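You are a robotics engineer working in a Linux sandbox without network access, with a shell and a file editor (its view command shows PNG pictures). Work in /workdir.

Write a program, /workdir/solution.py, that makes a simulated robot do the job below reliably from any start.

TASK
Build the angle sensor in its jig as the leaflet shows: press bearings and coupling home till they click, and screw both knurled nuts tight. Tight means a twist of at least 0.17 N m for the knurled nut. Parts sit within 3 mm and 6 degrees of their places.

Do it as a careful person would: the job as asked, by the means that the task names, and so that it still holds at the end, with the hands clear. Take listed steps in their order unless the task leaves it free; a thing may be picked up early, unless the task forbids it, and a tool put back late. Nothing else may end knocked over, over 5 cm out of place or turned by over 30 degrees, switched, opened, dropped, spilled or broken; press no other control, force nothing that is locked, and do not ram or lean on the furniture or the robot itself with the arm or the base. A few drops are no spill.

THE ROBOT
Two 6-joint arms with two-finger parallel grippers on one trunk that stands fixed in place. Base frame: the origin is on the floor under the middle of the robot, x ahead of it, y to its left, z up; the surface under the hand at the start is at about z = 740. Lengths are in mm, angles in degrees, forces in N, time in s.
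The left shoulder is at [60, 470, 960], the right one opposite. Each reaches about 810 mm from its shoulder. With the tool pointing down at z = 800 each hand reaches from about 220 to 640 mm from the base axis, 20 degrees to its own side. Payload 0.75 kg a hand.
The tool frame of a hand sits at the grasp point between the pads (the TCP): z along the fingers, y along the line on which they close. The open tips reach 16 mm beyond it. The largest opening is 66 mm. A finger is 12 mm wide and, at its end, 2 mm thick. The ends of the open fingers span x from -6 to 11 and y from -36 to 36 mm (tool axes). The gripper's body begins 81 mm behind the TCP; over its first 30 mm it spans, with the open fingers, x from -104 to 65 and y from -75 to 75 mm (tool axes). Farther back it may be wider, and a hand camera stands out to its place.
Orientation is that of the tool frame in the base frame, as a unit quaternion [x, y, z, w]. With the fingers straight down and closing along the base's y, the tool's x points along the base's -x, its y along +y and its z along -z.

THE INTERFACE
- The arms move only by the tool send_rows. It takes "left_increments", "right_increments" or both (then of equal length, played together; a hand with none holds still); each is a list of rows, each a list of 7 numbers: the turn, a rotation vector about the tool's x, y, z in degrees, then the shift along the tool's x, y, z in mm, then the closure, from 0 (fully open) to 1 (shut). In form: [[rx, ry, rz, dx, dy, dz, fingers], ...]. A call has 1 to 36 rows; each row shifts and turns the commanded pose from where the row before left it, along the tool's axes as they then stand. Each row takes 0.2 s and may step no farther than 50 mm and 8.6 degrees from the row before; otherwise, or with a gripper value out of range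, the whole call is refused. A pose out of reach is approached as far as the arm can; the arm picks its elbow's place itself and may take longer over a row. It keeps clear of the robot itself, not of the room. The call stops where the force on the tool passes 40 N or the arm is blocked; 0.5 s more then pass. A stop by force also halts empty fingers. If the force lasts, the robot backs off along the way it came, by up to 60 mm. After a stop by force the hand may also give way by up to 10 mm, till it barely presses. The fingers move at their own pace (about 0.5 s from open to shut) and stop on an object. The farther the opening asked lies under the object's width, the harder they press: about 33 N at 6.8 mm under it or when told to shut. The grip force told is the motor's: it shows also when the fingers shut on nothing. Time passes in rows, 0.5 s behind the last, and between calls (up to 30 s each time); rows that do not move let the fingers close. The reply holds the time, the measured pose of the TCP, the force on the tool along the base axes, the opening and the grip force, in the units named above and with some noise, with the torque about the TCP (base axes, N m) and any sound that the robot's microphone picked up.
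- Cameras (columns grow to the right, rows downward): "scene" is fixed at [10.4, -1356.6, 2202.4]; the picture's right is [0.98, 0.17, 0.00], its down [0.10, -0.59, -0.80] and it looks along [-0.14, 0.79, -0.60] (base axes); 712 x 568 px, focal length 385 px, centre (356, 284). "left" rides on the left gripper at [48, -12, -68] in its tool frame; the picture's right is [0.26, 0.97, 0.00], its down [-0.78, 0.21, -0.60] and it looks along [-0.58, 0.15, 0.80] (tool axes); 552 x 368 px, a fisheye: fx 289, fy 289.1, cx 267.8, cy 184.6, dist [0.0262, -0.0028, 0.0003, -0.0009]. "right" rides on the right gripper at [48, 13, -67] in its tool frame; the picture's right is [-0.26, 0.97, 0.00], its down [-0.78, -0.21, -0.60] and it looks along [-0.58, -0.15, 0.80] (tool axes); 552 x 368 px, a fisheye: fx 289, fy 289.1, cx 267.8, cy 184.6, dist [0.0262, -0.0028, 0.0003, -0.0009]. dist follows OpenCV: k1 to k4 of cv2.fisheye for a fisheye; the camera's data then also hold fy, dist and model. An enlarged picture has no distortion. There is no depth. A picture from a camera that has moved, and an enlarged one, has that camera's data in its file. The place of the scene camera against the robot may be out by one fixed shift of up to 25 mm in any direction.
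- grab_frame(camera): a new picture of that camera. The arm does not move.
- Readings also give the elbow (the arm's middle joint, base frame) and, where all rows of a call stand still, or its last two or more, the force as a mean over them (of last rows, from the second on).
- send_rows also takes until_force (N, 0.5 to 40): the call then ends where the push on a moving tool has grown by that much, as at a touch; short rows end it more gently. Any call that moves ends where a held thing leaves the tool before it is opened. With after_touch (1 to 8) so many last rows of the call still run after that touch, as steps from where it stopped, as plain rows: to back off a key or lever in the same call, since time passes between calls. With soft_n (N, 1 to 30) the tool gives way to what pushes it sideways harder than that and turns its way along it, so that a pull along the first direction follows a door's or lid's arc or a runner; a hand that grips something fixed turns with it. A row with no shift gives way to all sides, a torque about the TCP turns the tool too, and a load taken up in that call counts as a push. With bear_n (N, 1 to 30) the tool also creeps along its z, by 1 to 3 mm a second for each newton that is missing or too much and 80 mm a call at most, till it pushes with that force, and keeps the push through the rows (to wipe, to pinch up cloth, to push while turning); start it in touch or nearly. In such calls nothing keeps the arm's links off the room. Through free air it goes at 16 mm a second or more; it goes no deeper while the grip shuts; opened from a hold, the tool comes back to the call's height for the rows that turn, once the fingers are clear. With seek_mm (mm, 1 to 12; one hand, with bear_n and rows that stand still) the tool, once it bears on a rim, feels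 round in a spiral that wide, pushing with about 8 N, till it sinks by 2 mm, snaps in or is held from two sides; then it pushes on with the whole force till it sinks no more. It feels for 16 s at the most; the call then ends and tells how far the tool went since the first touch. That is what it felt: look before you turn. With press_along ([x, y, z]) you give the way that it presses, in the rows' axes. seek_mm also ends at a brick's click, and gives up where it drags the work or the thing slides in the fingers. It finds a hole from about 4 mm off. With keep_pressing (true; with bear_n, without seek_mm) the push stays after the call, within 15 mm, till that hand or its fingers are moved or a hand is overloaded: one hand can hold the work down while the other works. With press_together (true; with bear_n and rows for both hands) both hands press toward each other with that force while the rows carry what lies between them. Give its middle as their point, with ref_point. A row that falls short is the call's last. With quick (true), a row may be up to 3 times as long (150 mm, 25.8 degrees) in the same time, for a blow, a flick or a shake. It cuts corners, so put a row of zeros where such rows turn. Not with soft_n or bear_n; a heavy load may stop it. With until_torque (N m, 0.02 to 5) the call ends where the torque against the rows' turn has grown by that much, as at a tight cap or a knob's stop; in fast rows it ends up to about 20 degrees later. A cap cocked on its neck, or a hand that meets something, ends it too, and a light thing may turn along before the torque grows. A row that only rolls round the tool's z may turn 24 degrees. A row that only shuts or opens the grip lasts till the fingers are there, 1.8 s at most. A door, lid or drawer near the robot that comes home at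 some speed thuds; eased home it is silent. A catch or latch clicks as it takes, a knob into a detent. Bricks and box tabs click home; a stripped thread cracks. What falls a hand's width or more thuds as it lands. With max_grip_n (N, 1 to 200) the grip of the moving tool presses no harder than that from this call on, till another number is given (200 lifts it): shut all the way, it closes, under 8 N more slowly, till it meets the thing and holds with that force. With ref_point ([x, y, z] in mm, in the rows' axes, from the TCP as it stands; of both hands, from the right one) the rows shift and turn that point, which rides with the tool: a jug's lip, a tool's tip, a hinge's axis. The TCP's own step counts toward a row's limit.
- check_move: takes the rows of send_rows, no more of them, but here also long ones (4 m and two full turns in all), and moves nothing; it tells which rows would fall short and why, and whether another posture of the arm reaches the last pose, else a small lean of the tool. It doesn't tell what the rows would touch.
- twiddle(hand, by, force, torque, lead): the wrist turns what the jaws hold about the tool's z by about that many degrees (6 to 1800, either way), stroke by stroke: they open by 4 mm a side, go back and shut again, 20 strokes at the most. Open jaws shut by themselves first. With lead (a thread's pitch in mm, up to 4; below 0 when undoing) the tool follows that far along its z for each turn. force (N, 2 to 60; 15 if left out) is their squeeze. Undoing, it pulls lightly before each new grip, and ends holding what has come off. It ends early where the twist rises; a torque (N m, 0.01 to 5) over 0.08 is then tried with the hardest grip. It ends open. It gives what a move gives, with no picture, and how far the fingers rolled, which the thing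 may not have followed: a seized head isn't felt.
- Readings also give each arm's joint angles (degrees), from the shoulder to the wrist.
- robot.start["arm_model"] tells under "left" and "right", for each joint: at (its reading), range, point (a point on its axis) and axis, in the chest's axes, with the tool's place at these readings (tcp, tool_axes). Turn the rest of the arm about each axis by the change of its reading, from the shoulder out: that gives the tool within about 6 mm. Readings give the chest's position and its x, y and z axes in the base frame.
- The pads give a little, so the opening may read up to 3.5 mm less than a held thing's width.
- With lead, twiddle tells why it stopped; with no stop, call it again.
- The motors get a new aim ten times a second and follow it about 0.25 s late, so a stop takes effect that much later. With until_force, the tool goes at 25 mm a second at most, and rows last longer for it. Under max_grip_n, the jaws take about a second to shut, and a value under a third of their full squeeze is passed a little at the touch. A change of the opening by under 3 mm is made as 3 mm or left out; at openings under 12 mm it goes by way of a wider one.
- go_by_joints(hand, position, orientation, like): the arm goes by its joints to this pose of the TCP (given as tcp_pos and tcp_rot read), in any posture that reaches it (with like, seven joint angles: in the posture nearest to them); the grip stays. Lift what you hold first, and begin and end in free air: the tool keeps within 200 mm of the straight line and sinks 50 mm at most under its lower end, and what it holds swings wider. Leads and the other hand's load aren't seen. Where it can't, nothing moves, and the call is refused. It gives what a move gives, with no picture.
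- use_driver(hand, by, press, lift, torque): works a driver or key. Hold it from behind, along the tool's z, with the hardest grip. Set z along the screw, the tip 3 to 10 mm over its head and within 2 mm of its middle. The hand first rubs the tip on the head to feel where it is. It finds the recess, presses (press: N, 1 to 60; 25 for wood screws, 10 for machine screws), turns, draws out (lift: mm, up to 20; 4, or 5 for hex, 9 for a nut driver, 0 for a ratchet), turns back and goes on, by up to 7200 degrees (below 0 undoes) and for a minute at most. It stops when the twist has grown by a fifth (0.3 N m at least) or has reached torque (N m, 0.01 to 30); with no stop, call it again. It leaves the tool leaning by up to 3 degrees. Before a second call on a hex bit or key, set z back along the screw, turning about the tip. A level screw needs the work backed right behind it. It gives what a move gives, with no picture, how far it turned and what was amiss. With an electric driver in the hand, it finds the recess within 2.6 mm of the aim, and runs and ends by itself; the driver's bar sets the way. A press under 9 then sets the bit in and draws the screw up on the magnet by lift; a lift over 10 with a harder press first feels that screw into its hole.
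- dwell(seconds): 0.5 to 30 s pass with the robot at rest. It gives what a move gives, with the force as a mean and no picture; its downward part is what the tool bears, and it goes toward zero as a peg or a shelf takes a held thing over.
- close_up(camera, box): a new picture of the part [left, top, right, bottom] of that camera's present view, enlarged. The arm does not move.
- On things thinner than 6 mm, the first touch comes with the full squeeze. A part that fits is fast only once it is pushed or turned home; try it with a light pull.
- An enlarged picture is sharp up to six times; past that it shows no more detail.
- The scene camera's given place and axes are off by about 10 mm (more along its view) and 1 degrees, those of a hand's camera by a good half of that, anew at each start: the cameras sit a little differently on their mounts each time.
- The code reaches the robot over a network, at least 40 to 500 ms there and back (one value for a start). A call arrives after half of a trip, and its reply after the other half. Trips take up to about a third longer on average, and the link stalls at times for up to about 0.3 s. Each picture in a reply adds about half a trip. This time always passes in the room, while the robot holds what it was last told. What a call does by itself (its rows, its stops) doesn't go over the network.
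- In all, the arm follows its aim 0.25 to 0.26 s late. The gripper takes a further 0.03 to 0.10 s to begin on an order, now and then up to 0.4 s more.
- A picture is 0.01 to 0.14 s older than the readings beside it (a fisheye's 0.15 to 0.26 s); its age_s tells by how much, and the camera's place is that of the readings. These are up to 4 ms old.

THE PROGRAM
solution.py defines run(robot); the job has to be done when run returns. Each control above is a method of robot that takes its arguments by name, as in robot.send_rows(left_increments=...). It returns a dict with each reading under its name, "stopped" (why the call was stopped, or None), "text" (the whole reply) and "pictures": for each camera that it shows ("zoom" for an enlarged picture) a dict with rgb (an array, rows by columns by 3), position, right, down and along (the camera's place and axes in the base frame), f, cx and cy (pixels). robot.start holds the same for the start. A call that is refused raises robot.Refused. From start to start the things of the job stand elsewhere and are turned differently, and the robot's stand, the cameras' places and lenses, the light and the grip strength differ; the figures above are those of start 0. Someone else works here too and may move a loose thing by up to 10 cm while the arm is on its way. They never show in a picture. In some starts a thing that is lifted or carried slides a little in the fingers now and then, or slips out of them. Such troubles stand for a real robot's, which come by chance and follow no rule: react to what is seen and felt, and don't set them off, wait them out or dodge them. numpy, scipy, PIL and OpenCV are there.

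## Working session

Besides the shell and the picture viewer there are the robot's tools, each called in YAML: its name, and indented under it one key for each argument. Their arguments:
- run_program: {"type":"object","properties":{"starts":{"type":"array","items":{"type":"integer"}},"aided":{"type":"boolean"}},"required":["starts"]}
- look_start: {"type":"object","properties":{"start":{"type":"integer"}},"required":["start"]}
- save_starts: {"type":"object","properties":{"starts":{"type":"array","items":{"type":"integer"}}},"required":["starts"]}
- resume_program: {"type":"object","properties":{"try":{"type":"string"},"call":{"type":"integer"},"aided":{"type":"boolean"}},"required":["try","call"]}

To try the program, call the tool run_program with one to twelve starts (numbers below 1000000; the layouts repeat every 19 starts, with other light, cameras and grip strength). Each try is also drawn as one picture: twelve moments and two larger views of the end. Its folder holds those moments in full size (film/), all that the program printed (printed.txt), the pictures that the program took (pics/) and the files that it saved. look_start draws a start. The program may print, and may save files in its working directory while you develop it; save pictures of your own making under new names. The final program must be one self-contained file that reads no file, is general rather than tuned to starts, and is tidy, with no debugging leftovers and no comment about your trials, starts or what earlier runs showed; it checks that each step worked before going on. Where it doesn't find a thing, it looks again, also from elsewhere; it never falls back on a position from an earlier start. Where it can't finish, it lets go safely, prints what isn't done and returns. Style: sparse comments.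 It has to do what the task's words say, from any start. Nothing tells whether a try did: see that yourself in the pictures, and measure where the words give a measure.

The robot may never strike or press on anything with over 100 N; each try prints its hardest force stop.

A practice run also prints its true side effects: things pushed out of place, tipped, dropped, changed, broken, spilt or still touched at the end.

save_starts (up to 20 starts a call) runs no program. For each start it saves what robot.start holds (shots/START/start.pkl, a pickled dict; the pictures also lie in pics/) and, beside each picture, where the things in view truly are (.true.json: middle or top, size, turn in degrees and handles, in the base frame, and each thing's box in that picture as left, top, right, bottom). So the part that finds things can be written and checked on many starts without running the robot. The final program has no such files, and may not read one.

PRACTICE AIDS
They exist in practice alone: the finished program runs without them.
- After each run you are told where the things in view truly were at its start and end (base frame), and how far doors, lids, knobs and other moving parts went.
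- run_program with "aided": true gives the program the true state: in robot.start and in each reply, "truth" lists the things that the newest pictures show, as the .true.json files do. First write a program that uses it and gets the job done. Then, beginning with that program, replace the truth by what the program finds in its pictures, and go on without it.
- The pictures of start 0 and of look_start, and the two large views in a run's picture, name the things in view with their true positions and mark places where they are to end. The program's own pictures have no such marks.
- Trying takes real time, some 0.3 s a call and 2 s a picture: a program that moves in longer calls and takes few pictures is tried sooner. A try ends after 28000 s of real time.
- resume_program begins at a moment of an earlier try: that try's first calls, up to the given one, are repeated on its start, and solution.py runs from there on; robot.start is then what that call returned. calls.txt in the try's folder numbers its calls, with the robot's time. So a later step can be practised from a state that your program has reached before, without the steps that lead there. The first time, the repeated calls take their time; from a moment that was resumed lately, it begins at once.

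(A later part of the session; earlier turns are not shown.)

```bash
cd /workdir && cat task.py
```

```text
# Width and middle height of where a part is taken, height of the fingertips over its foot, play of the open fingers.
GRIPS = {'bearing': (30, 4.5, 3.5, 14), 'coil': (25.9, 13, 15, 14), 'rotor': (9.7, 38, 50, 14),
         'collar': (18, 5, 3, 14), 'pillar': (16, 21, 29, 14), 'bridge': (38, 8, 8, 7), 'nut': (25.2, 9, 6, 14),
         'coupling': (24, 10, 3, 14)}
TILTS = (30, 35, 40, 45)
TWO_WAY = ('bearing', 'coil', 'collar', 'pillar')
# The angles by which a fallen part can come to rest tipped.
TIPS = {'bearing': [90], 'coil': [90], 'rotor': [32.5, 60, 90, 111], 'collar': [90], 'pillar': [90], 'bridge': [],
        'nut': [90, 180], 'coupling': [90, 180]}
TIDY, FALLEN = [2, 2, 0.2, 0.1, 0.1, 2], [3, 3, 2.5, 6, 6, 5]
PATCHES = lattice(np.arange(255, 760, 37.5), np.arange(-525, 526, 37.5), [0])


class Part:
    """A part is 'loose', 'held', 'missing' or 'mounted'; T is its pose on the fixture named by frame."""

    def __init__(self, kind, tray, at):
        self.kind, self.shape, self.tray, self.frame, self.T = kind, SHAPES[kind], tray, tray, pose(at)
        self.width, self.middle, self.low, self.play = GRIPS[kind]
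        self.state, self.doubt, self.colour, self.shades = 'loose', TIDY, None, np.zeros((0, 3))
        self.leads, self.mirages = [], []
        self.points = np.r_[self.shape.edges(np.array([999.0, 0, 0]))[0], np.zeros((1, 3))]
        self.height = self.points[:, 2].max()
        self.reversed = up(self.height) @ tipped(180)

    def resting(self, tip):
        """Its pose on a flat top when tipped by this angle, with its middle over the origin."""
        T = tipped(tip) @ up(-self.height / 2)
        return up(-apply(T, self.points)[:, 2].min()) @ T

    def sits(self, at):
        """Whether it sits on the plate at this place."""
        off, upright = self.T[:3, 3] - at, self.T[2, 2] > np.cos(np.radians(5.5))
        return self.frame == 'plate' and upright and np.hypot(*off[:2]) < 3 and off[2] < 2.2


class Bench:
    """What stands where, as the hands' cameras show it."""

    def __init__(self, robot):
        self.robot = robot
        self.left, self.right = Hand(robot, 'left', 'coil tray'), Hand(robot, 'right', 'kit tray')
        self.parts = [Part(kind, tray, at) for tray, items in TRAYS.items() for kind, at in items]

    def standing(self, frame, but=None):
        return [p for p in self.parts if p.frame == frame and p.state in ('loose', 'mounted') and p is not but]

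    def things(self, frame, but=None):
        return [(SHAPES[frame], np.eye(4))] + [(p.shape, p.T) for p in self.standing(frame, but)]

    def around(self, hand, but=None):
        """All that stands in a hand's half of the bench, in the base frame."""
        return ([(s, hand.place(frame) @ T) for frame in hand.places for s, T in self.things(frame, but)]
                + [(SHAPES['jig'], hand.place('plate')), (SHAPES['bench and trunk'], up(TABLE_Z))])

    def where(self, hand, part):
        return hand.place(part.frame) @ part.T

    def ground(self, hand, P):
        """Height of what lies under these points."""
        z = np.full(len(P), TABLE_Z)
        tops = [(hand.tray, hand.tray, TRAY_Z), ('jig', 'plate', JIG_Z), ('plate', 'plate', PLATE_Z)]
        tops += [('bridge', 'plate', PLATE_Z + p.T[2, 3] + 8) for p in self.parts
                 if p.kind == 'bridge' and p.state == 'mounted']
        for name, frame, top in tops:
            z[(np.abs(apply(inv(hand.place(frame)), P)[:, :2]) < HALF_SIZE[name]).all(1)] = top
        return z

    def sight(self, hand, view, frame, but=None):
        hiding = [(but.shape, but.T)] if but and but.frame == frame and but.state != 'held' else []
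        return hand.sight(view, frame, self.things(frame, but), hiding=hiding)

    def look(self, hand, but=None):
        """Takes a picture of the plate and of what the hand holds."""
        for _ in range(3):
            view = hand.snap()
            if hand.load:
                if hand.gap < 3:
                    raise Trouble('a part has slipped out of the fingers')
                hand.see_load(view)
            if self.sight(hand, view, 'plate', but):
                return view
            hand.loosen('plate', 2, 1)
        raise Trouble('the plate does not look as it should')

    def colour(self, hand, view, coil, T):
        """The colour of the flanges of a coil at T, or None if too little of them shows."""
        W, a = hand.world_in(view), np.arange(24) * np.pi / 12
        rings = [np.c_[r * np.cos(a), r * np.sin(a), z + 0 * a] for r, z in ((9, 26), (9, 0), (13, 24), (13, 2))]
        P = apply(W @ T, np.concatenate(rings))
        things = [(s, W @ B) for s, B in self.around(hand, coil) + [(coil.shape, T)]] + hand.blockers()
        P = P[view.inside(view.project(P)) & ~hidden(np.zeros(3), P, things, -0.15)]
        if len(P) < 15:
            return None
        r, g, b = np.median(view.sample(view.project(P)[None])[0], 0)
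        print('  colour', r, g, b)  # DEV
        return 'blue' if b > r else 'yellow' if g - b > 0.45 * (r - b) else 'red'

    def shades(self, hand, view, part, T):
        """The colours that show within the outline of a part at T, as two hues and a brightness."""
        W, middle = hand.world_in(view), np.array([0, 0, part.height / 2])
        P = apply(W @ T, middle + 0.8 * (part.points - middle))
        things = [(s, W @ B) for s, B in self.around(hand, part)] + hand.blockers()
        P = P[view.inside(view.project(P)) & ~hidden(np.zeros(3), P, things, -0.15)]
        rgb = view.sample(view.project(P)[None])[0] if len(P) >= 30 else np.zeros((0, 3))
        return np.log(rgb + 20) @ [[1, 0, 0.08], [-1, 1, 0.08], [0, -1, 0.08]]

    def resembles(self, hand, view, part, T):
        """The share of the colours at T that the part has shown before."""
        shades = self.shades(hand, view, part, T)
        if not len(shades) or part.kind == 'coil' and part.colour not in (None, self.colour(hand, view, part, T)):
            return 0
        if not len(part.shades):
            return 1
        return np.mean(np.percentile(np.linalg.norm(shades[:, None] - part.shades, axis=-1), 6, axis=1) < 0.2)

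    def survey(self, hand):
        """Finds the camera's seat, the hand's tray and the plate, and learns the arm's errors."""
        s = hand.sign
        for x, y, heading in (410, 280, -10), (450, 330, 0), (380, 240, -25), (470, 250, -15):
            hand.jump(tool_pose((x, y * s, 1020), heading * s, 0))
            hand.move(tool_pose((x, y * s, 1015), heading * s, 0))
            tray_view = hand.snap()
            if hand.find_mount(tray_view) > 0.3 and hand.scan(
                    tray_view, hand.tray, self.things(hand.tray), (540, 280 * s, TRAY_Z), (170, 130)):
                break
        else:
            raise Trouble('the %s cannot be found' % hand.tray)
        for x, y, z, heading in (430, 110, 950, -44), (450, 40, 960, -20), (400, 80, 1000, -30):
            hand.move(tool_pose((x, y * s, z), heading * s, 15))
            plate_view = hand.snap()
            if hand.scan(plate_view, 'plate', self.things('plate'), (540, 0, PLATE_Z), (60, 60)):
                break
        else:
            raise Trouble('the stator plate cannot be found')
        for part in self.standing(hand.tray):
            part.shades = self.shades(hand, tray_view, part, self.where(hand, part))
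            if part.kind == 'coil':
                part.colour = self.colour(hand, tray_view, part, self.where(hand, part))
        hand.first_views = [tray_view, plate_view]
        for x, y, heading in (-70, 10, -10), (-20, 70, -80):
            hand.move(tool_pose(hand.place('plate')[:3, 3] + (x, y * s, 125), heading * s, 35))
            hand.first_views.append(self.look(hand))

    def candidates(self, hand, view, part, tip):
        """The likeliest poses in a picture of a part that rests on the bench, tipped by this angle."""
        W, things, rest, found = hand.world_in(view), [(part.shape, np.eye(4))], part.resting(tip), []
        eye, way = inv(W)[:3, 3], W[2, :3]
        focus = eye + way * (TABLE_Z - eye[2]) / way[2]
        yaws = (range(0, 180, 3) if part.kind == 'bridge' else [0] if tip % 180 == 0
                else range(0, 180 if part.kind in TWO_WAY else 360, 10))
        fine = np.arange(-17.5, 18, 2.5)
        taken = [self.where(hand, p)[:2, 3] for frame in hand.places for p in self.standing(frame, part)]
        for patch in PATCHES[np.hypot(*(PATCHES - focus)[:, :2].T) < 220]:
            spots, best = patch + lattice(fine, fine, [0]), []
            for at in taken:
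                spots = spots[np.hypot(*(spots[:, :2] - at).T) > 12]
            for yaw in yaws if len(spots) else ():
                ends = apply(spin(yaw), [(0, y, 0) for y in ((-70, 0, 70) if part.kind == 'bridge' else (0,))])
                spots[:, 2] = np.max([self.ground(hand, spots + end) for end in ends], 0)
                middle = spots.mean(0)
                P, across = outline(view, things, W @ yawed(middle, yaw) @ rest, (), 100)
                if P is None:
                    break
                score = likeness(view, P + ((spots - middle) @ W[:3, :3].T)[:, None], across)
                best.append((score.max(), yawed(spots[score.argmax()], yaw) @ rest))
            found += sorted(best, key=lambda f: -f[0])[:2]
        return [T for _, T in sorted(found, key=lambda f: -f[0])[:12]]

    def was_there(self, hand, part, T):
        """How well the first pictures match a part at T, where none of them stood."""
        stood = [(SHAPES[kind], hand.place(hand.tray) @ pose(at)) for kind, at in TRAYS[hand.tray]]
        return max(hand.see(view, part.shape, T, [1] * 6, stood, 3).share for view in hand.first_views)

    def spot(self, hand, view, part, places):
        """The best match for a missing part in one picture: at one of its own places, or anywhere that is free."""
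        others, matches, options, seen = self.around(hand, part), [], [(0, None)], []
        strays = [T for tip in [0] + TIPS[part.kind] for T in self.candidates(hand, view, part, tip)]
        for k, guess in enumerate(places + strays):
            match = hand.see(view, part.shape, guess, FALLEN, others, 5)
            if match.share > 0.25:
                match = hand.see(view, part.shape, match.T, FALLEN, others, 4)
            nested = k < len(places) and np.hypot(*(match.T - guess)[:2, 3]) < 3.5
            if match.share > 0.3 and (nested or clearance(apply(up(4) @ match.T, part.points), others) > -2):
                matches.append((match, nested))
        for (T, share, _, _), nested in sorted(matches, key=lambda m: -m[0].proof):
            middle = apply(T, (0, 0, part.height / 2))
            if all(np.linalg.norm(middle - p) > 15 for p in seen):
                seen.append(middle)
                like, old = self.resembles(hand, view, part, T), self.was_there(hand, part, T)
                print('  option share %.2f like %.2f old %.2f' % (share, like, old), nested, middle, T[:3, 2])  # DEV
                if like > 0.1 and sum(np.linalg.norm(T[:3, 3] - p) < 8 for p in part.mirages) < 2:
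                    options.append((share + 0.05 * nested + 0.1 * (like - 1) - max(0, old - 0.2), T))
        return max(options, key=lambda o: o[0])

    def examine(self, hand, view, part):
        """Refines a part's pose. One that has fallen may lie well off it, or the other way round."""
        guesses, others = [self.where(hand, part)], self.around(hand, part)
        if part.doubt == FALLEN:
            guesses += [guesses[0] @ part.reversed] * (part.kind not in TWO_WAY)
            guesses = [pose(shift) @ T for T in guesses for shift in lattice((-4, 0, 4), (-4, 0, 4), (-3, 0, 3))]
        return max((hand.see(view, part.shape, T, part.doubt, others) for T in guesses), key=lambda m: m.proof)

    def peer(self, hand, near):
        """Takes a picture of the bench round a point."""
        shoulder, near = hand.chain.points[1], np.clip(near, PATCHES.min(0), PATCHES.max(0))
        way = np.array([near[0], hand.sign * max(hand.sign * near[1], -80)]) - shoulder[:2]
        far = np.clip(np.linalg.norm(way), 360, 800)
        tilt = max(0, (far - 580) / 8)
        at = shoulder[:2] + way / np.linalg.norm(way) * (far - 45 - 4.5 * tilt)
        hand.closure = 0.0
        hand.travel(tool_pose((*at, 895), heading_of(way), tilt), SAFE_Z)
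        return hand.snap()

    def find(self, hand, part, seats):
        """Searches for a missing part from one place after another; a faint match is looked at again."""
        last = self.where(hand, part)[:3, 3]
        part.leads = [last] + [p for p in part.leads if np.hypot(*(p - last)[:2]) > 50]
        rings = [apply(spin(a), (r, 0, 0)) for r, step in ((0, 360), (90, 90), (190, 45)) for a in range(0, 360, step)]
        for near in [lead + shift for shift in rings for lead in part.leads]:
            faint = None
            for _ in range(2):
                view = self.peer(hand, near)
                if not any([self.sight(hand, view, frame, part) for frame in hand.places]):
                    hand.scan(view, hand.tray, self.things(hand.tray), hand.place(hand.tray)[:3, 3], (120, 120))
                places = [self.where(hand, part)] + [hand.place('plate') @ seat for seat in seats]
                score, T = self.spot(hand, view, part, places)
                print('found', part.kind, score, T is not None and (T[:3, 3], T[:3, 2]), hand.robot.base + len(hand.robot.log) - 1)  # DEV
                if score > 0.53 or score > 0.38 and faint is not None and np.linalg.norm(T[:3, 3] - faint) < 8:
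                    part.frame = min(hand.places, key=lambda name: np.linalg.norm(hand.place(name)[:3, 3] - T[:3, 3]))
                    part.T, part.state, part.doubt = inv(hand.place(part.frame)) @ T, 'loose', FALLEN
                    return
                if score < 0.3:
                    break
                faint = T[:3, 3]
                near = faint + (25, 25 * hand.sign, 0) * np.sign(faint - near)
        raise Lost('the %s cannot be found' % part.kind)


class Job(Bench):
    def __init__(self, robot):
        super().__init__(robot)
        self.busy = None

    def aside(self, hand):
        return tool_pose((400, 290 * hand.sign, 960), -15 * hand.sign, 15)

    def park(self, hand):
        hand.travel(self.aside(hand), SAFE_Z + 15)

    def begin(self):
        for hand in self.left, self.right:
            hand.jump(self.aside(hand))
        for hand in self.right, self.left:
            self.persist(self.use(hand), self.survey)

    def use(self, hand):
        """Clears the middle of the bench for this hand."""
        if self.busy not in (None, hand):
            self.persist(self.busy, self.park)
        self.busy = hand
        return hand

    def plan(self, hand, part, at, rise):
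        """The grasp that leaves most room both where a part is and at its seat, after its merit."""
        things, options, here = self.around(hand, part), [], self.where(hand, part)
        upright = here[2, 2] > 0.95
< truncated lines 268-410 >
...  return merit(hand, seated, hand_points(part.width + 5), self.around(hand), 0) > -1.2

    def lower(self, hand, seat, z, enough):
        """Lowers the load toward height z, a little harder each time, till it is no higher than enough."""
        extra, back = 0, (hand.chain.points[1] - hand.tool[:3, 3]) * [1, 1, 0]
        for _ in range(4):
            hand.move(pose(0.35 * extra * back / np.linalg.norm(back)) @ self.over(hand, seat, z - extra), 4, learn=0)
            foot = self.foot(hand)
            print('  lower to %.1f extra %.1f' % (z, extra), foot - [*seat[:2, 3], 0], 'F', hand.force)  # DEV
            if np.hypot(*(foot - seat[:3, 3])[:2]) > 4.5:
                break
            if foot[2] < enough:
                return True
            if foot[2] - z + extra > 7.5:
                break
            extra += min(foot[2] - z, 2)
        return False

    def enter(self, hand, part, seat, mouth):
        """Brings the load past a height at which it has to slip onto or into something."""
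        for _ in range(6):
            hand.move(self.over(hand, seat, mouth + 5), 10)
            self.look(hand)
            if not self.has_room(hand, part, seat):
                raise Trouble('the %s has slid in the fingers' % part.kind)
            hand.settle(self.over(hand, seat, mouth + 5), 0.5, 2, hand.load[1][:3, 3])
            print('  hover', self.foot(hand) - [*seat[:2, 3], 0], hand.reply['clock'])  # DEV
            inside = max(mouth - 4, seat[2, 3])
            if self.lower(hand, seat, inside, inside + 1.5):
                return
            hand.loosen('plate', 0.3, 0.2)
        raise Trouble('the %s would not go in' % part.kind)

    def sink(self, hand, seat):
        """Lowers the load along its guide in short stages, so that it is not wedged hard if it sticks."""
        z = seat[2, 3]
        while self.foot(hand)[2] > z + 1.2:
            stage = max(self.foot(hand)[2] - 8, z)
            if not self.lower(hand, seat, stage, stage + (1.2 if stage == z else 4)):
                return False
        return True

    def push(self, hand, goal, point):
        """Pushes straight down with a point of the tool, harder and harder, till something clicks."""
        for force in (6, 12, 18, 23, 27, 31, 35, 39):
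            if hand.clicked or np.linalg.norm(hand.force) > 35:
                break
            last, aim = hand.aim, hand.bearing_down(hand.joints_for(goal()), force, point)
            hand.send([last + (aim - last) * t for t in (0.5, 1, 1, 1)])
            show(hand, 'push %d' % force, goal()); print('    ', truth(hand, 'coupl'), truth(hand, 'rotor'))  # DEV

    def insert(self, hand, part, seat, mouths):
        """Takes the load down to its seat. One that keeps sticking deep on its guide is never pulled off it."""
        for mouth in mouths:
            self.enter(hand, part, seat, mouth)
        for stalls in range(5):
            if part.kind == 'coupling':
                self.push(hand, lambda: self.over(hand, seat, self.foot(hand)[2] - 0.5), hand.load[1][:3, 3])
                if hand.clicked:
                    return
            elif self.sink(hand, seat):
                return
            hand.move(self.over(hand, seat, self.foot(hand)[2]), 4, learn=0)
            hand.loosen('plate', 0.3, 0.2)
            self.look(hand)
            foot = self.foot(hand)
            print('  stall', foot - [*seat[:2, 3], 0], untwist(inv(self.over(hand, seat, foot[2])) @ hand.tool)[3:])  # DEV
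            if foot[2] > mouths[0] - 4.5 or np.hypot(*(foot - seat[:3, 3])[:2]) > 5:
                self.enter(hand, part, seat, mouths[0])
            elif stalls >= 2:
                return
        raise Trouble('the %s would not go home' % part.kind)

    def release(self, hand, part, seat, top):
        """Lets go of the load on its seat and sees that it sits there."""
        clear = up(np.clip(top - seat[2, 3], 20, 35)) @ self.over(hand, seat, seat[2, 3])
        hand.grip(part.width + 5)
        hand.load, part.state, part.frame, part.T = None, 'missing', 'plate', seat
        for each in self.left, self.right:
            each.loosen('plate', 0.5, 0.3)
        hand.move(clear, 6, learn=0)
        self.inspect(hand, part, seat, top)

    def inspect(self, hand, part, seat, top):
        view, others = self.look(hand, part), self.around(hand, part)
        fits = [hand.see(view, part.shape, hand.place('plate') @ up(h) @ seat, [1, 1, 1.5, 3, 3, 2], others, 6)
                for h in np.arange(0, top - seat[2, 3] + 3, 4)]
        T, share, _, _ = max([fits[0]._replace(share=fits[0].share + 0.08)] + fits[1:], key=lambda f: f.share)
        print('INSPECT', part.kind, '%.2f' % share, untwist(inv(hand.place('plate') @ seat) @ T), [(t['centre'], t['tilt']) for t in hand.reply.get('truth', []) if part.kind in t['name'] and np.hypot(*(np.array(t['centre'][:2]) - (540, 0) - seat[:2, 3])) < 10])  # DEV
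        if share < 0.3:
            raise Trouble('the %s is not on its seat' % part.kind)
        part.state, part.T, part.doubt = 'loose', inv(hand.place('plate')) @ T, FALLEN

    def recover(self, hand, trouble):
        print('Once more, since', trouble)
        for part in self.parts:
            if part.state == 'held' and (hand.clicked or abs(hand.gap - part.width) > 8):
                hand.load, part.state, part.leads = None, 'missing', [hand.tool[:3, 3]]
        if hand.aim is None:
            if 'left the tool' not in str(trouble):
                hand.shunned.append(hand.tool)
            if not hand.load:
                hand.closure = hand.closure_for(hand.gap + 6)
            hand.regain()
        tell(self, hand)  # DEV

    def persist(self, hand, action, *args):
        """Repeats an action, from wherever things stand, till it works."""
        hand.shunned = []
        for _ in range(12):
            try:
                return action(hand, *args)
            except Trouble as trouble:
                self.recover(hand, trouble)
        raise Lost('it went wrong too often')

    def attempt(self, hand, kind, at, mouths, colour):
        parts = [p for p in self.parts if p.kind == kind and p.state != 'mounted']
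        parts = [p for p in parts if p.colour == colour] or [p for p in parts if p.colour is None] or parts
        for part in parts:
            if part.state == 'missing':
                self.find(hand, part, [pose((*at[:2], z)) for z in np.arange(at[2], mouths[0] + 2, 5)])
            if part.state == 'loose' and part.sits(at):
                return part
        part = next((p for p in parts if p.state == 'held'), None)
        if not part:
            parts = [p for p in parts if p.doubt == FALLEN] or parts
            plans = [(*self.plan(hand, p, at, mouths[0] - at[2] + 20), p) for p in parts]
            score, grasp, part = max(plans, key=lambda o: o[0])
            hand.clicked = False
            if score < -0.5:
                self.turn_over(hand, part, colour)
                raise Trouble('the %s lay awkwardly' % kind)
            self.pick(hand, part, grasp, colour)
        seat = self.carry(hand, part, at, mouths[0])
        self.insert(hand, part, seat, mouths)
        self.release(hand, part, seat, mouths[0])
        if not part.sits(at):
            raise (Lost if hand.clicked else Trouble)('the %s does not sit right' % kind)
        return part

    def mount(self, kind, at, mouths, colour=None):
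        """Puts a part on the plate; mouths are the heights at which it has to find its way."""
        print('== MOUNT', kind, colour, self.busy.reply['clock'], self.robot.base + len(self.robot.log) - 1)  # DEV
        hand = self.use(self.left if kind in dict(TRAYS[self.left.tray]) else self.right)
        part = self.persist(hand, self.attempt, kind, at, mouths, colour)
        part.state, part.T = 'mounted', pose(at)
        return hand, part

    def press(self, hand, part, gap):
        """Presses a bearing with both fingertips till it clicks."""
        face, things = pose(part.T[:3, 3] + (0, 0, part.height)), self.around(hand)
        _, tilt, heading = max((m, t, h) for t in TILTS for h, m in zip(
            HEADINGS, merits(hand, hand.place('plate') @ face, grasp_pose(0, t, 2.5), gap, things, 20)))
        print('press', _, tilt, heading)  # DEV

        def tips(height):
            return hand.place('plate') @ face @ grasp_pose(heading, tilt, height)

        hand.grip(gap)
        hand.move(tips(22))
        hand.move(tips(5), 8)
        self.look(hand)
        hand.settle(tips(5), 0.7, 2, CORNER)
        hand.move(tips(-1), 3, learn=0)
        show(hand, 'touch', tips(0))  # DEV
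        self.push(hand, lambda: tips(-0.5), CORNER)
        hand.move(tips(15), 5, learn=0)
        hand.loosen('plate', 0.5, 0.3)
        if not hand.clicked:
            raise Trouble('the bearing has not clicked')

    def fit_bearing(self, home, mouths, gap):
        hand, part = self.mount('bearing', (0, 0, home + 1), mouths)
        if not hand.clicked:
            self.persist(hand, self.press, part, gap)
        part.T[2, 3] = home

    def fit_nut(self, stud):
        for _ in range(4):
            _, nut = self.mount('nut', (*stud, 55.6), [59.3])
            hand = self.use(self.left if stud[1] > 0 else self.right)
            keep(self.robot, self, 'nut%d' % (stud[1] > 0))  # DEV
            try:
                return self.persist(hand, self.screw, nut, 50)
            except Gone:
                hand.grip(nut.width + 9)
                nut.state = 'missing'
        raise Lost('a nut keeps coming off its stud')

    def arc(self, hand, nut, seat):
        """The tilt and the headings, clockwise, of the longest stroke round a nut."""
        place, options = hand.place('plate') @ pose((*nut.T[:2, 3], seat)), []
        for tilt in TILTS:
            free = merits(hand, place, grasp_pose(0, tilt, nut.low), nut.width + 9, self.around(hand, nut), 30) > 1.5
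            for run in np.split(HEADINGS, np.flatnonzero(~free)):
                options.append((min(len(run[1:]), 25), -abs(tilt - 34), tilt, run[1:]))
        _, _, tilt, run = max(options, key=lambda o: o[:2])
        if len(run) < 7:
            raise Lost('no room to turn a nut')
        print('arc', tilt, run)  # DEV
        return tilt, run.mean() + np.linspace(0.5, -0.5, 16) * min(np.ptp(run), 120)

    def screw(self, hand, nut, seat):
        """Turns a nut down its stud, stroke by stroke, till the twist shows that it is tight."""
        tilt, arc = self.arc(hand, nut, seat)
        shut, wide, short = 1.0, hand.closure_for(nut.width + 9), arc.mean() + np.linspace(8, -8, 5)

        def fingers_at(heading, lift=0):
            return hand.place('plate') @ pose(nut.T[:3, 3] + (0, 0, lift)) @ grasp_pose(heading, tilt, nut.low)

        def sweep(headings, closure, lift, learn):
            path = [hand.q] * (1 + (closure != hand.closure))
            for heading in headings:
                path.append(hand.joints_for(fingers_at(heading, lift), path[-1]))
            hand.follow(path[1:], learn, [closure] * (len(path) - 1))

        def turn(headings, closure):
            """Gives the twist at the end. It bears down, the harder while the thread has yet to catch."""
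            sag = apply(hand.tool, CORNER)[2] - apply(fingers_at(0), CORNER)[2]
            sweep(headings, closure, np.clip(sag, -3, 0) - (2.5 if nut.T[2, 3] > seat + 4.8 else 1), 0)
            if hand.gap < nut.width - 8:
                raise Gone
            return hand.torque[2]

        def measure():
            view = self.look(hand)
            match = hand.see(view, nut.shape, self.where(hand, nut), [0.4, 0.4, 1.5, 1, 1, 1], self.around(hand, nut))
            print('  nut z %.2f share %.2f' % (nut.T[2, 3], match.share), (inv(hand.place('plate')) @ match.T)[2, 3])  # DEV
            if match.share > 0.35:
                nut.T[2, 3] = (inv(hand.place('plate')) @ match.T)[2, 3]
            elif nut.T[2, 3] > seat + 4:
                raise Gone

        def go_back(start, end):
            sweep(np.linspace(start, end, 2 + int(abs(end - start) / 8))[1:], wide, 0, 0.3)
            hand.loosen('plate', 0.3, 0.2)

        def probe(start, closure):
            go_back(start, short[0])
            measure()
            hand.settle(fingers_at(short[0]), 1, 1.5, CORNER)
            twist = turn(short[1:], closure)
            hand.grip(nut.width + 9)
            return twist

        hand.closure = wide
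        hand.travel(fingers_at(arc[0], 25), SAFE_Z)
        measure()
        hand.move(fingers_at(arc[0]), 7)
        hand.settle(fingers_at(arc[0]), 1, 1.5, CORNER)
        proofs = 0
        for stroke in range(60):
            if stroke % 3 == 0 or not 0.9 < nut.T[2, 3] - seat < 4.8:
                measure()
            for leg in np.split(arc[1:], 5 if nut.T[2, 3] < seat + 0.8 else 1):
                twist = turn(leg, shut)
                print('  leg', stroke, '%.0f z %.2f' % (leg[-1], nut.T[2, 3]), hand.torque, hand.gap)  # DEV
                if twist > 0.2:
                    break
            else:
                nut.T[2, 3] = max(nut.T[2, 3] - np.ptp(arc) / 360, seat)
                go_back(arc[-1], arc[0])
                continue
            hand.grip(nut.width + 9)
            idle, *firm = probe(leg[-1], wide), probe(short[-1], shut), probe(short[-1], shut)
            print('  TWIST', twist, idle, firm, nut.T[2, 3])  # DEV
            proofs += sum(reading - idle > 0.24 for reading in (twist, *firm))
            if proofs >= (2 if nut.T[2, 3] < seat + 0.8 else 7):
                hand.move(fingers_at(short[-1], 25), 6, learn=0)
                if nut.T[2, 3] > seat + 1.5:
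                    raise Lost('a nut binds above its seat')
                nut.T[2, 3] = seat
                return
            go_back(short[-1], arc[0])
        raise Lost('a nut would not get tight')

    def withdraw(self, hand):
        """Puts down what the hand still holds and takes the hand away."""
        if hand.aim is None:
            hand.regain()
        for part in self.parts:
            if part.state == 'held':
                self.put_down(hand, part)
        hand.grip(max(hand.gap, 40))
        self.park(hand)

    def steps(self):
        coils = [(5, 'red'), (0, 'yellow'), (4, 'blue'), (1, 'blue'), (3, 'yellow'), (2, 'red')]
        return [
            ('first bearing', self.fit_bearing, 0, [4], 20),
            *[(colour + ' coil', self.mount, 'coil', (*POLES[k], 0), [30], colour) for k, colour in coils],
            ('rotor', self.mount, 'rotor', (0, 0, 2), [9]),
            ('collar', self.mount, 'collar', (0, 0, 31), [72]),
            *[('pillar', self.mount, 'pillar', (*stud, 0), [59.3]) for stud in STUDS],
            ('bridge', self.mount, 'bridge', (0, 0, 42), [72, 59.3]),
            ('second bearing', self.fit_bearing, 50, [72, 54], 22),
            *[('nut', self.fit_nut, stud) for stud in STUDS],
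            ('coupling', self.mount, 'coupling', (0, 0, 62), [72]),
        ]
```

```bash
cd /workdir && sed -n 262,415p task.py
```

```text
        return hand

    def plan(self, hand, part, at, rise):
        """The grasp that leaves most room both where a part is and at its seat, after its merit."""
        things, options, here = self.around(hand, part), [], self.where(hand, part)
        upright = here[2, 2] > 0.95
        allowed = np.ones((len(HEADINGS),) * 2, bool)
        if part.kind == 'bridge':
            allowed = ((HEADINGS[:, None] - HEADINGS) % 180 == 0) & (np.abs(np.sin(np.radians(HEADINGS))) < 0.8)
        flips = [np.eye(4)] + [part.reversed] * (part.kind in TWO_WAY and not upright)
        for tilt in TILTS if upright else TILTS + (50,):
            grasp = grasp_pose(0, tilt, part.low, 1 if upright else 4)
            give = merits(hand, hand.place('plate') @ pose(at), grasp, part.width + 5, things, rise)
            for flip in flips:
                take = merits(hand, here @ flip, grasp, part.width + part.play, things)[:, None]
                least = np.minimum(take, give)
                score = np.where(allowed, least + 0.2 * (take + give) * (least > 0), -99).max(1)
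                options.append((score.max(), flip, spin(HEADINGS[score.argmax()]) @ grasp))
        score, flip, grasp = max(options, key=lambda o: o[0])
        part.T = part.T @ flip
        print('plan', part.kind, '%.2f' % score, self.where(hand, part)[:3, 3], (self.where(hand, part) @ grasp)[:3, 2])  # DEV
        return score, grasp

    def rests(self, hand, part):
        """Poses in which to put a part down on a free patch: upright, or else lying with its foot away from the arm."""
        things, reach = self.around(hand, part), np.hypot(*part.points[:, :2].T).max() + part.height / 2
        spots = apply(hand.place(hand.tray), lattice(np.arange(-240, 241, 15), np.arange(-180, 181, 15), [0]))
        spots[:, 2] = self.ground(hand, spots)
        ring = np.array([apply(spin(a), (reach, 0, 0)) for a in range(0, 360, 20)])
        for spot in spots[np.argsort(np.linalg.norm(spots - (440, 280 * hand.sign, 0), axis=1))]:
            if np.ptp(self.ground(hand, spot + ring)) == 0 and clearance(spot + np.r_[ring, ring / 2], things) > 25:
                home = heading_of(hand.chain.points[1] - spot)
                turns = [] if part.kind == 'bridge' else sorted(range(-150, 181, 30), key=abs)
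                return [pose(spot)] + [yawed(spot, home + turn) @ part.resting(90) for turn in turns]
        raise Lost('there is no room to put down the %s' % part.kind)

    def best_rest(self, hand, part, rests, grasp):
        """The rank and the pose of the first of these rests that a grasp allows."""
        for rank, rest in enumerate(rests):
            scores = merits(hand, rest, grasp, part.width + part.play, self.around(hand, part), headings=HEADINGS[::2])
            if scores.max() > 1:
                return rank, rest @ spin(HEADINGS[::2][scores.argmax()])
        return len(rests), None

    def turn_over(self, hand, part, colour):
        """Brings a part that lies awkwardly into a handier pose."""
        rests, options = self.rests(hand, part), []
        for tilt in range(-180, 180, 10):
            grasp = loose_grasp(tilt, part.middle)
            take = merits(hand, self.where(hand, part), grasp, part.width + part.play, self.around(hand, part))
            if take.max() > -1:
                rank, _ = self.best_rest(hand, part, rests, grasp)
                options.append((rank - min(take.max(), 3), rank, spin(HEADINGS[take.argmax()]) @ grasp))
        _, rank, grasp = min(options + [(99, len(rests), None)], key=lambda o: o[0])
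        print('turn over', rank, grasp is not None and (self.where(hand, part) @ grasp)[:3, [0, 2]].T)  # DEV
        if rank == len(rests):
            raise Lost('there is no way to take the %s' % part.kind)
        self.pick(hand, part, grasp, colour)
        self.put_down(hand, part)

    def pick(self, hand, part, grasp, colour):
        """Takes a part and lifts it."""
        hand.closure = hand.closure_for(part.width + part.play)
        hand.travel(up(45) @ self.where(hand, part) @ grasp, SAFE_Z)
        for height in (14, 0):
            view = hand.snap()
            self.sight(hand, view, part.frame, part)
            planned, (T, share, _, _) = self.where(hand, part), self.examine(hand, view, part)
            print('  examine %.2f' % share, untwist(inv(planned) @ T))  # DEV
            if share < 0.34:
                part.state, part.mirages = 'missing', part.mirages + [planned[:3, 3]]
                raise Trouble('the %s is not where it was' % part.kind)
            part.T = inv(hand.place(part.frame)) @ T
            if np.linalg.norm(untwist(inv(planned) @ T)[3:]) > 12:
                raise Trouble('the %s lies otherwise than it seemed' % part.kind)
            if part.kind == 'coil':
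                part.colour = self.colour(hand, view, part, T) or colour
                if part.colour != colour:
                    raise Trouble('this coil is %s' % part.colour)
            part.shades = np.r_[part.shades, self.shades(hand, view, part, T)]
            hand.move(up(height) @ T @ grasp, 7 + height)
        hand.settle(T @ grasp, 1.3, 1.0, CORNER)
        show(hand, 'down', T @ grasp)  # DEV
        hand.grip(-9)
        show(hand, 'shut', T @ grasp)  # DEV
        if abs(hand.gap - part.width + 1.8) > 2.5:
            hand.grip(part.width + part.play)
            part.state = 'missing'
            raise Trouble('the fingers missed the %s' % part.kind)
        held = inv(hand.tool) @ T
        held[1, 3] -= apply(held, (0, 0, part.middle))[1]
        hand.load, part.state, part.leads, part.mirages = (part.shape, held), 'held', [], []
        hand.move(up(15) @ hand.tool, 5, learn=0)
        hand.see_load(hand.snap())

    def over(self, hand, seat, z):
        """The tool's pose that holds the load upright over its seat, with its foot at height z."""
        return hand.place('plate') @ up(z - seat[2, 3]) @ seat @ inv(hand.load[1])

    def foot(self, hand):
        return (inv(hand.place('plate')) @ hand.tool @ hand.load[1])[:3, 3]

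    def transport(self, hand, part, goal):
        """Takes the load to this pose, over all that stands on the bench."""
        T = goal @ inv(hand.load[1])
        hang = max(U[2, 3] - apply(U @ hand.load[1], part.points)[:, 2].min() for U in (T, hand.tool))
        hand.travel(T, max(SAFE_Z, 848 + hang))

    def put_down(self, hand, part):
        """Sets the load down on a free patch of the tray or the bench."""
        rests = self.rests(hand, part)
        _, goal = self.best_rest(hand, part, rests, inv(hand.load[1]))
        if goal is None:
            T = tool_pose(rests[0][:3, 3], -15 * hand.sign, 15)
            points = np.r_[apply(hand.load[1], part.points), hand_points(part.width)]
            goal = up(T[2, 3] + 2 - apply(T, points)[:, 2].min()) @ T @ hand.load[1]
        self.transport(hand, part, up(12) @ goal)
        view = hand.snap()
        hand.see_load(view)
        self.sight(hand, view, hand.tray)
        for depth in (0.5, 1.5, 3):
            hand.move(up(-depth) @ goal @ inv(hand.load[1]), 4, learn=0)
            if (hand.tool @ hand.load[1])[2, 3] < goal[2, 3] + 0.7:
                break
        part.frame, part.T = hand.tray, inv(hand.place(hand.tray)) @ hand.tool @ hand.load[1]
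        hand.grip(part.width + part.play)
        hand.load, part.state, part.doubt = None, 'loose', FALLEN
        hand.move(up(30) @ hand.tool, 8, learn=0)

    def carry(self, hand, part, at, top):
        """Brings the load over its seat, turned as suits the way it sits in the fingers. Gives the seat."""
        headings = np.array([0, 180]) if part.kind == 'bridge' else HEADINGS
        for _ in range(3):
            scores = merits(hand, hand.place('plate') @ pose(at) @ up(1.2), inv(hand.load[1]), part.width + 5,
                            self.around(hand), top - at[2] + 20, headings)
            print('  seat merit %.2f' % scores.max())  # DEV
            if scores.max() < -0.7:
                break
            seat = yawed(at, headings[scores.argmax()])
            self.transport(hand, part, hand.place('plate') @ up(top + 20 - at[2]) @ seat)
            self.look(hand)
            if self.has_room(hand, part, seat):
                return seat
        self.put_down(hand, part)
        raise Trouble('the %s has to be taken anew' % part.kind)

    def has_room(self, hand, part, seat):
        seated = self.over(hand, seat, seat[2, 3] + 1.2)
        return merit(hand, seated, hand_points(part.width + 5), self.around(hand), 0) > -1.2

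    def lower(self, hand, seat, z, enough):
        """Lowers the load toward height z, a little harder each time, till it is no higher than enough."""
        extra, back = 0, (hand.chain.points[1] - hand.tool[:3, 3]) * [1, 1, 0]
        for _ in range(4):
```

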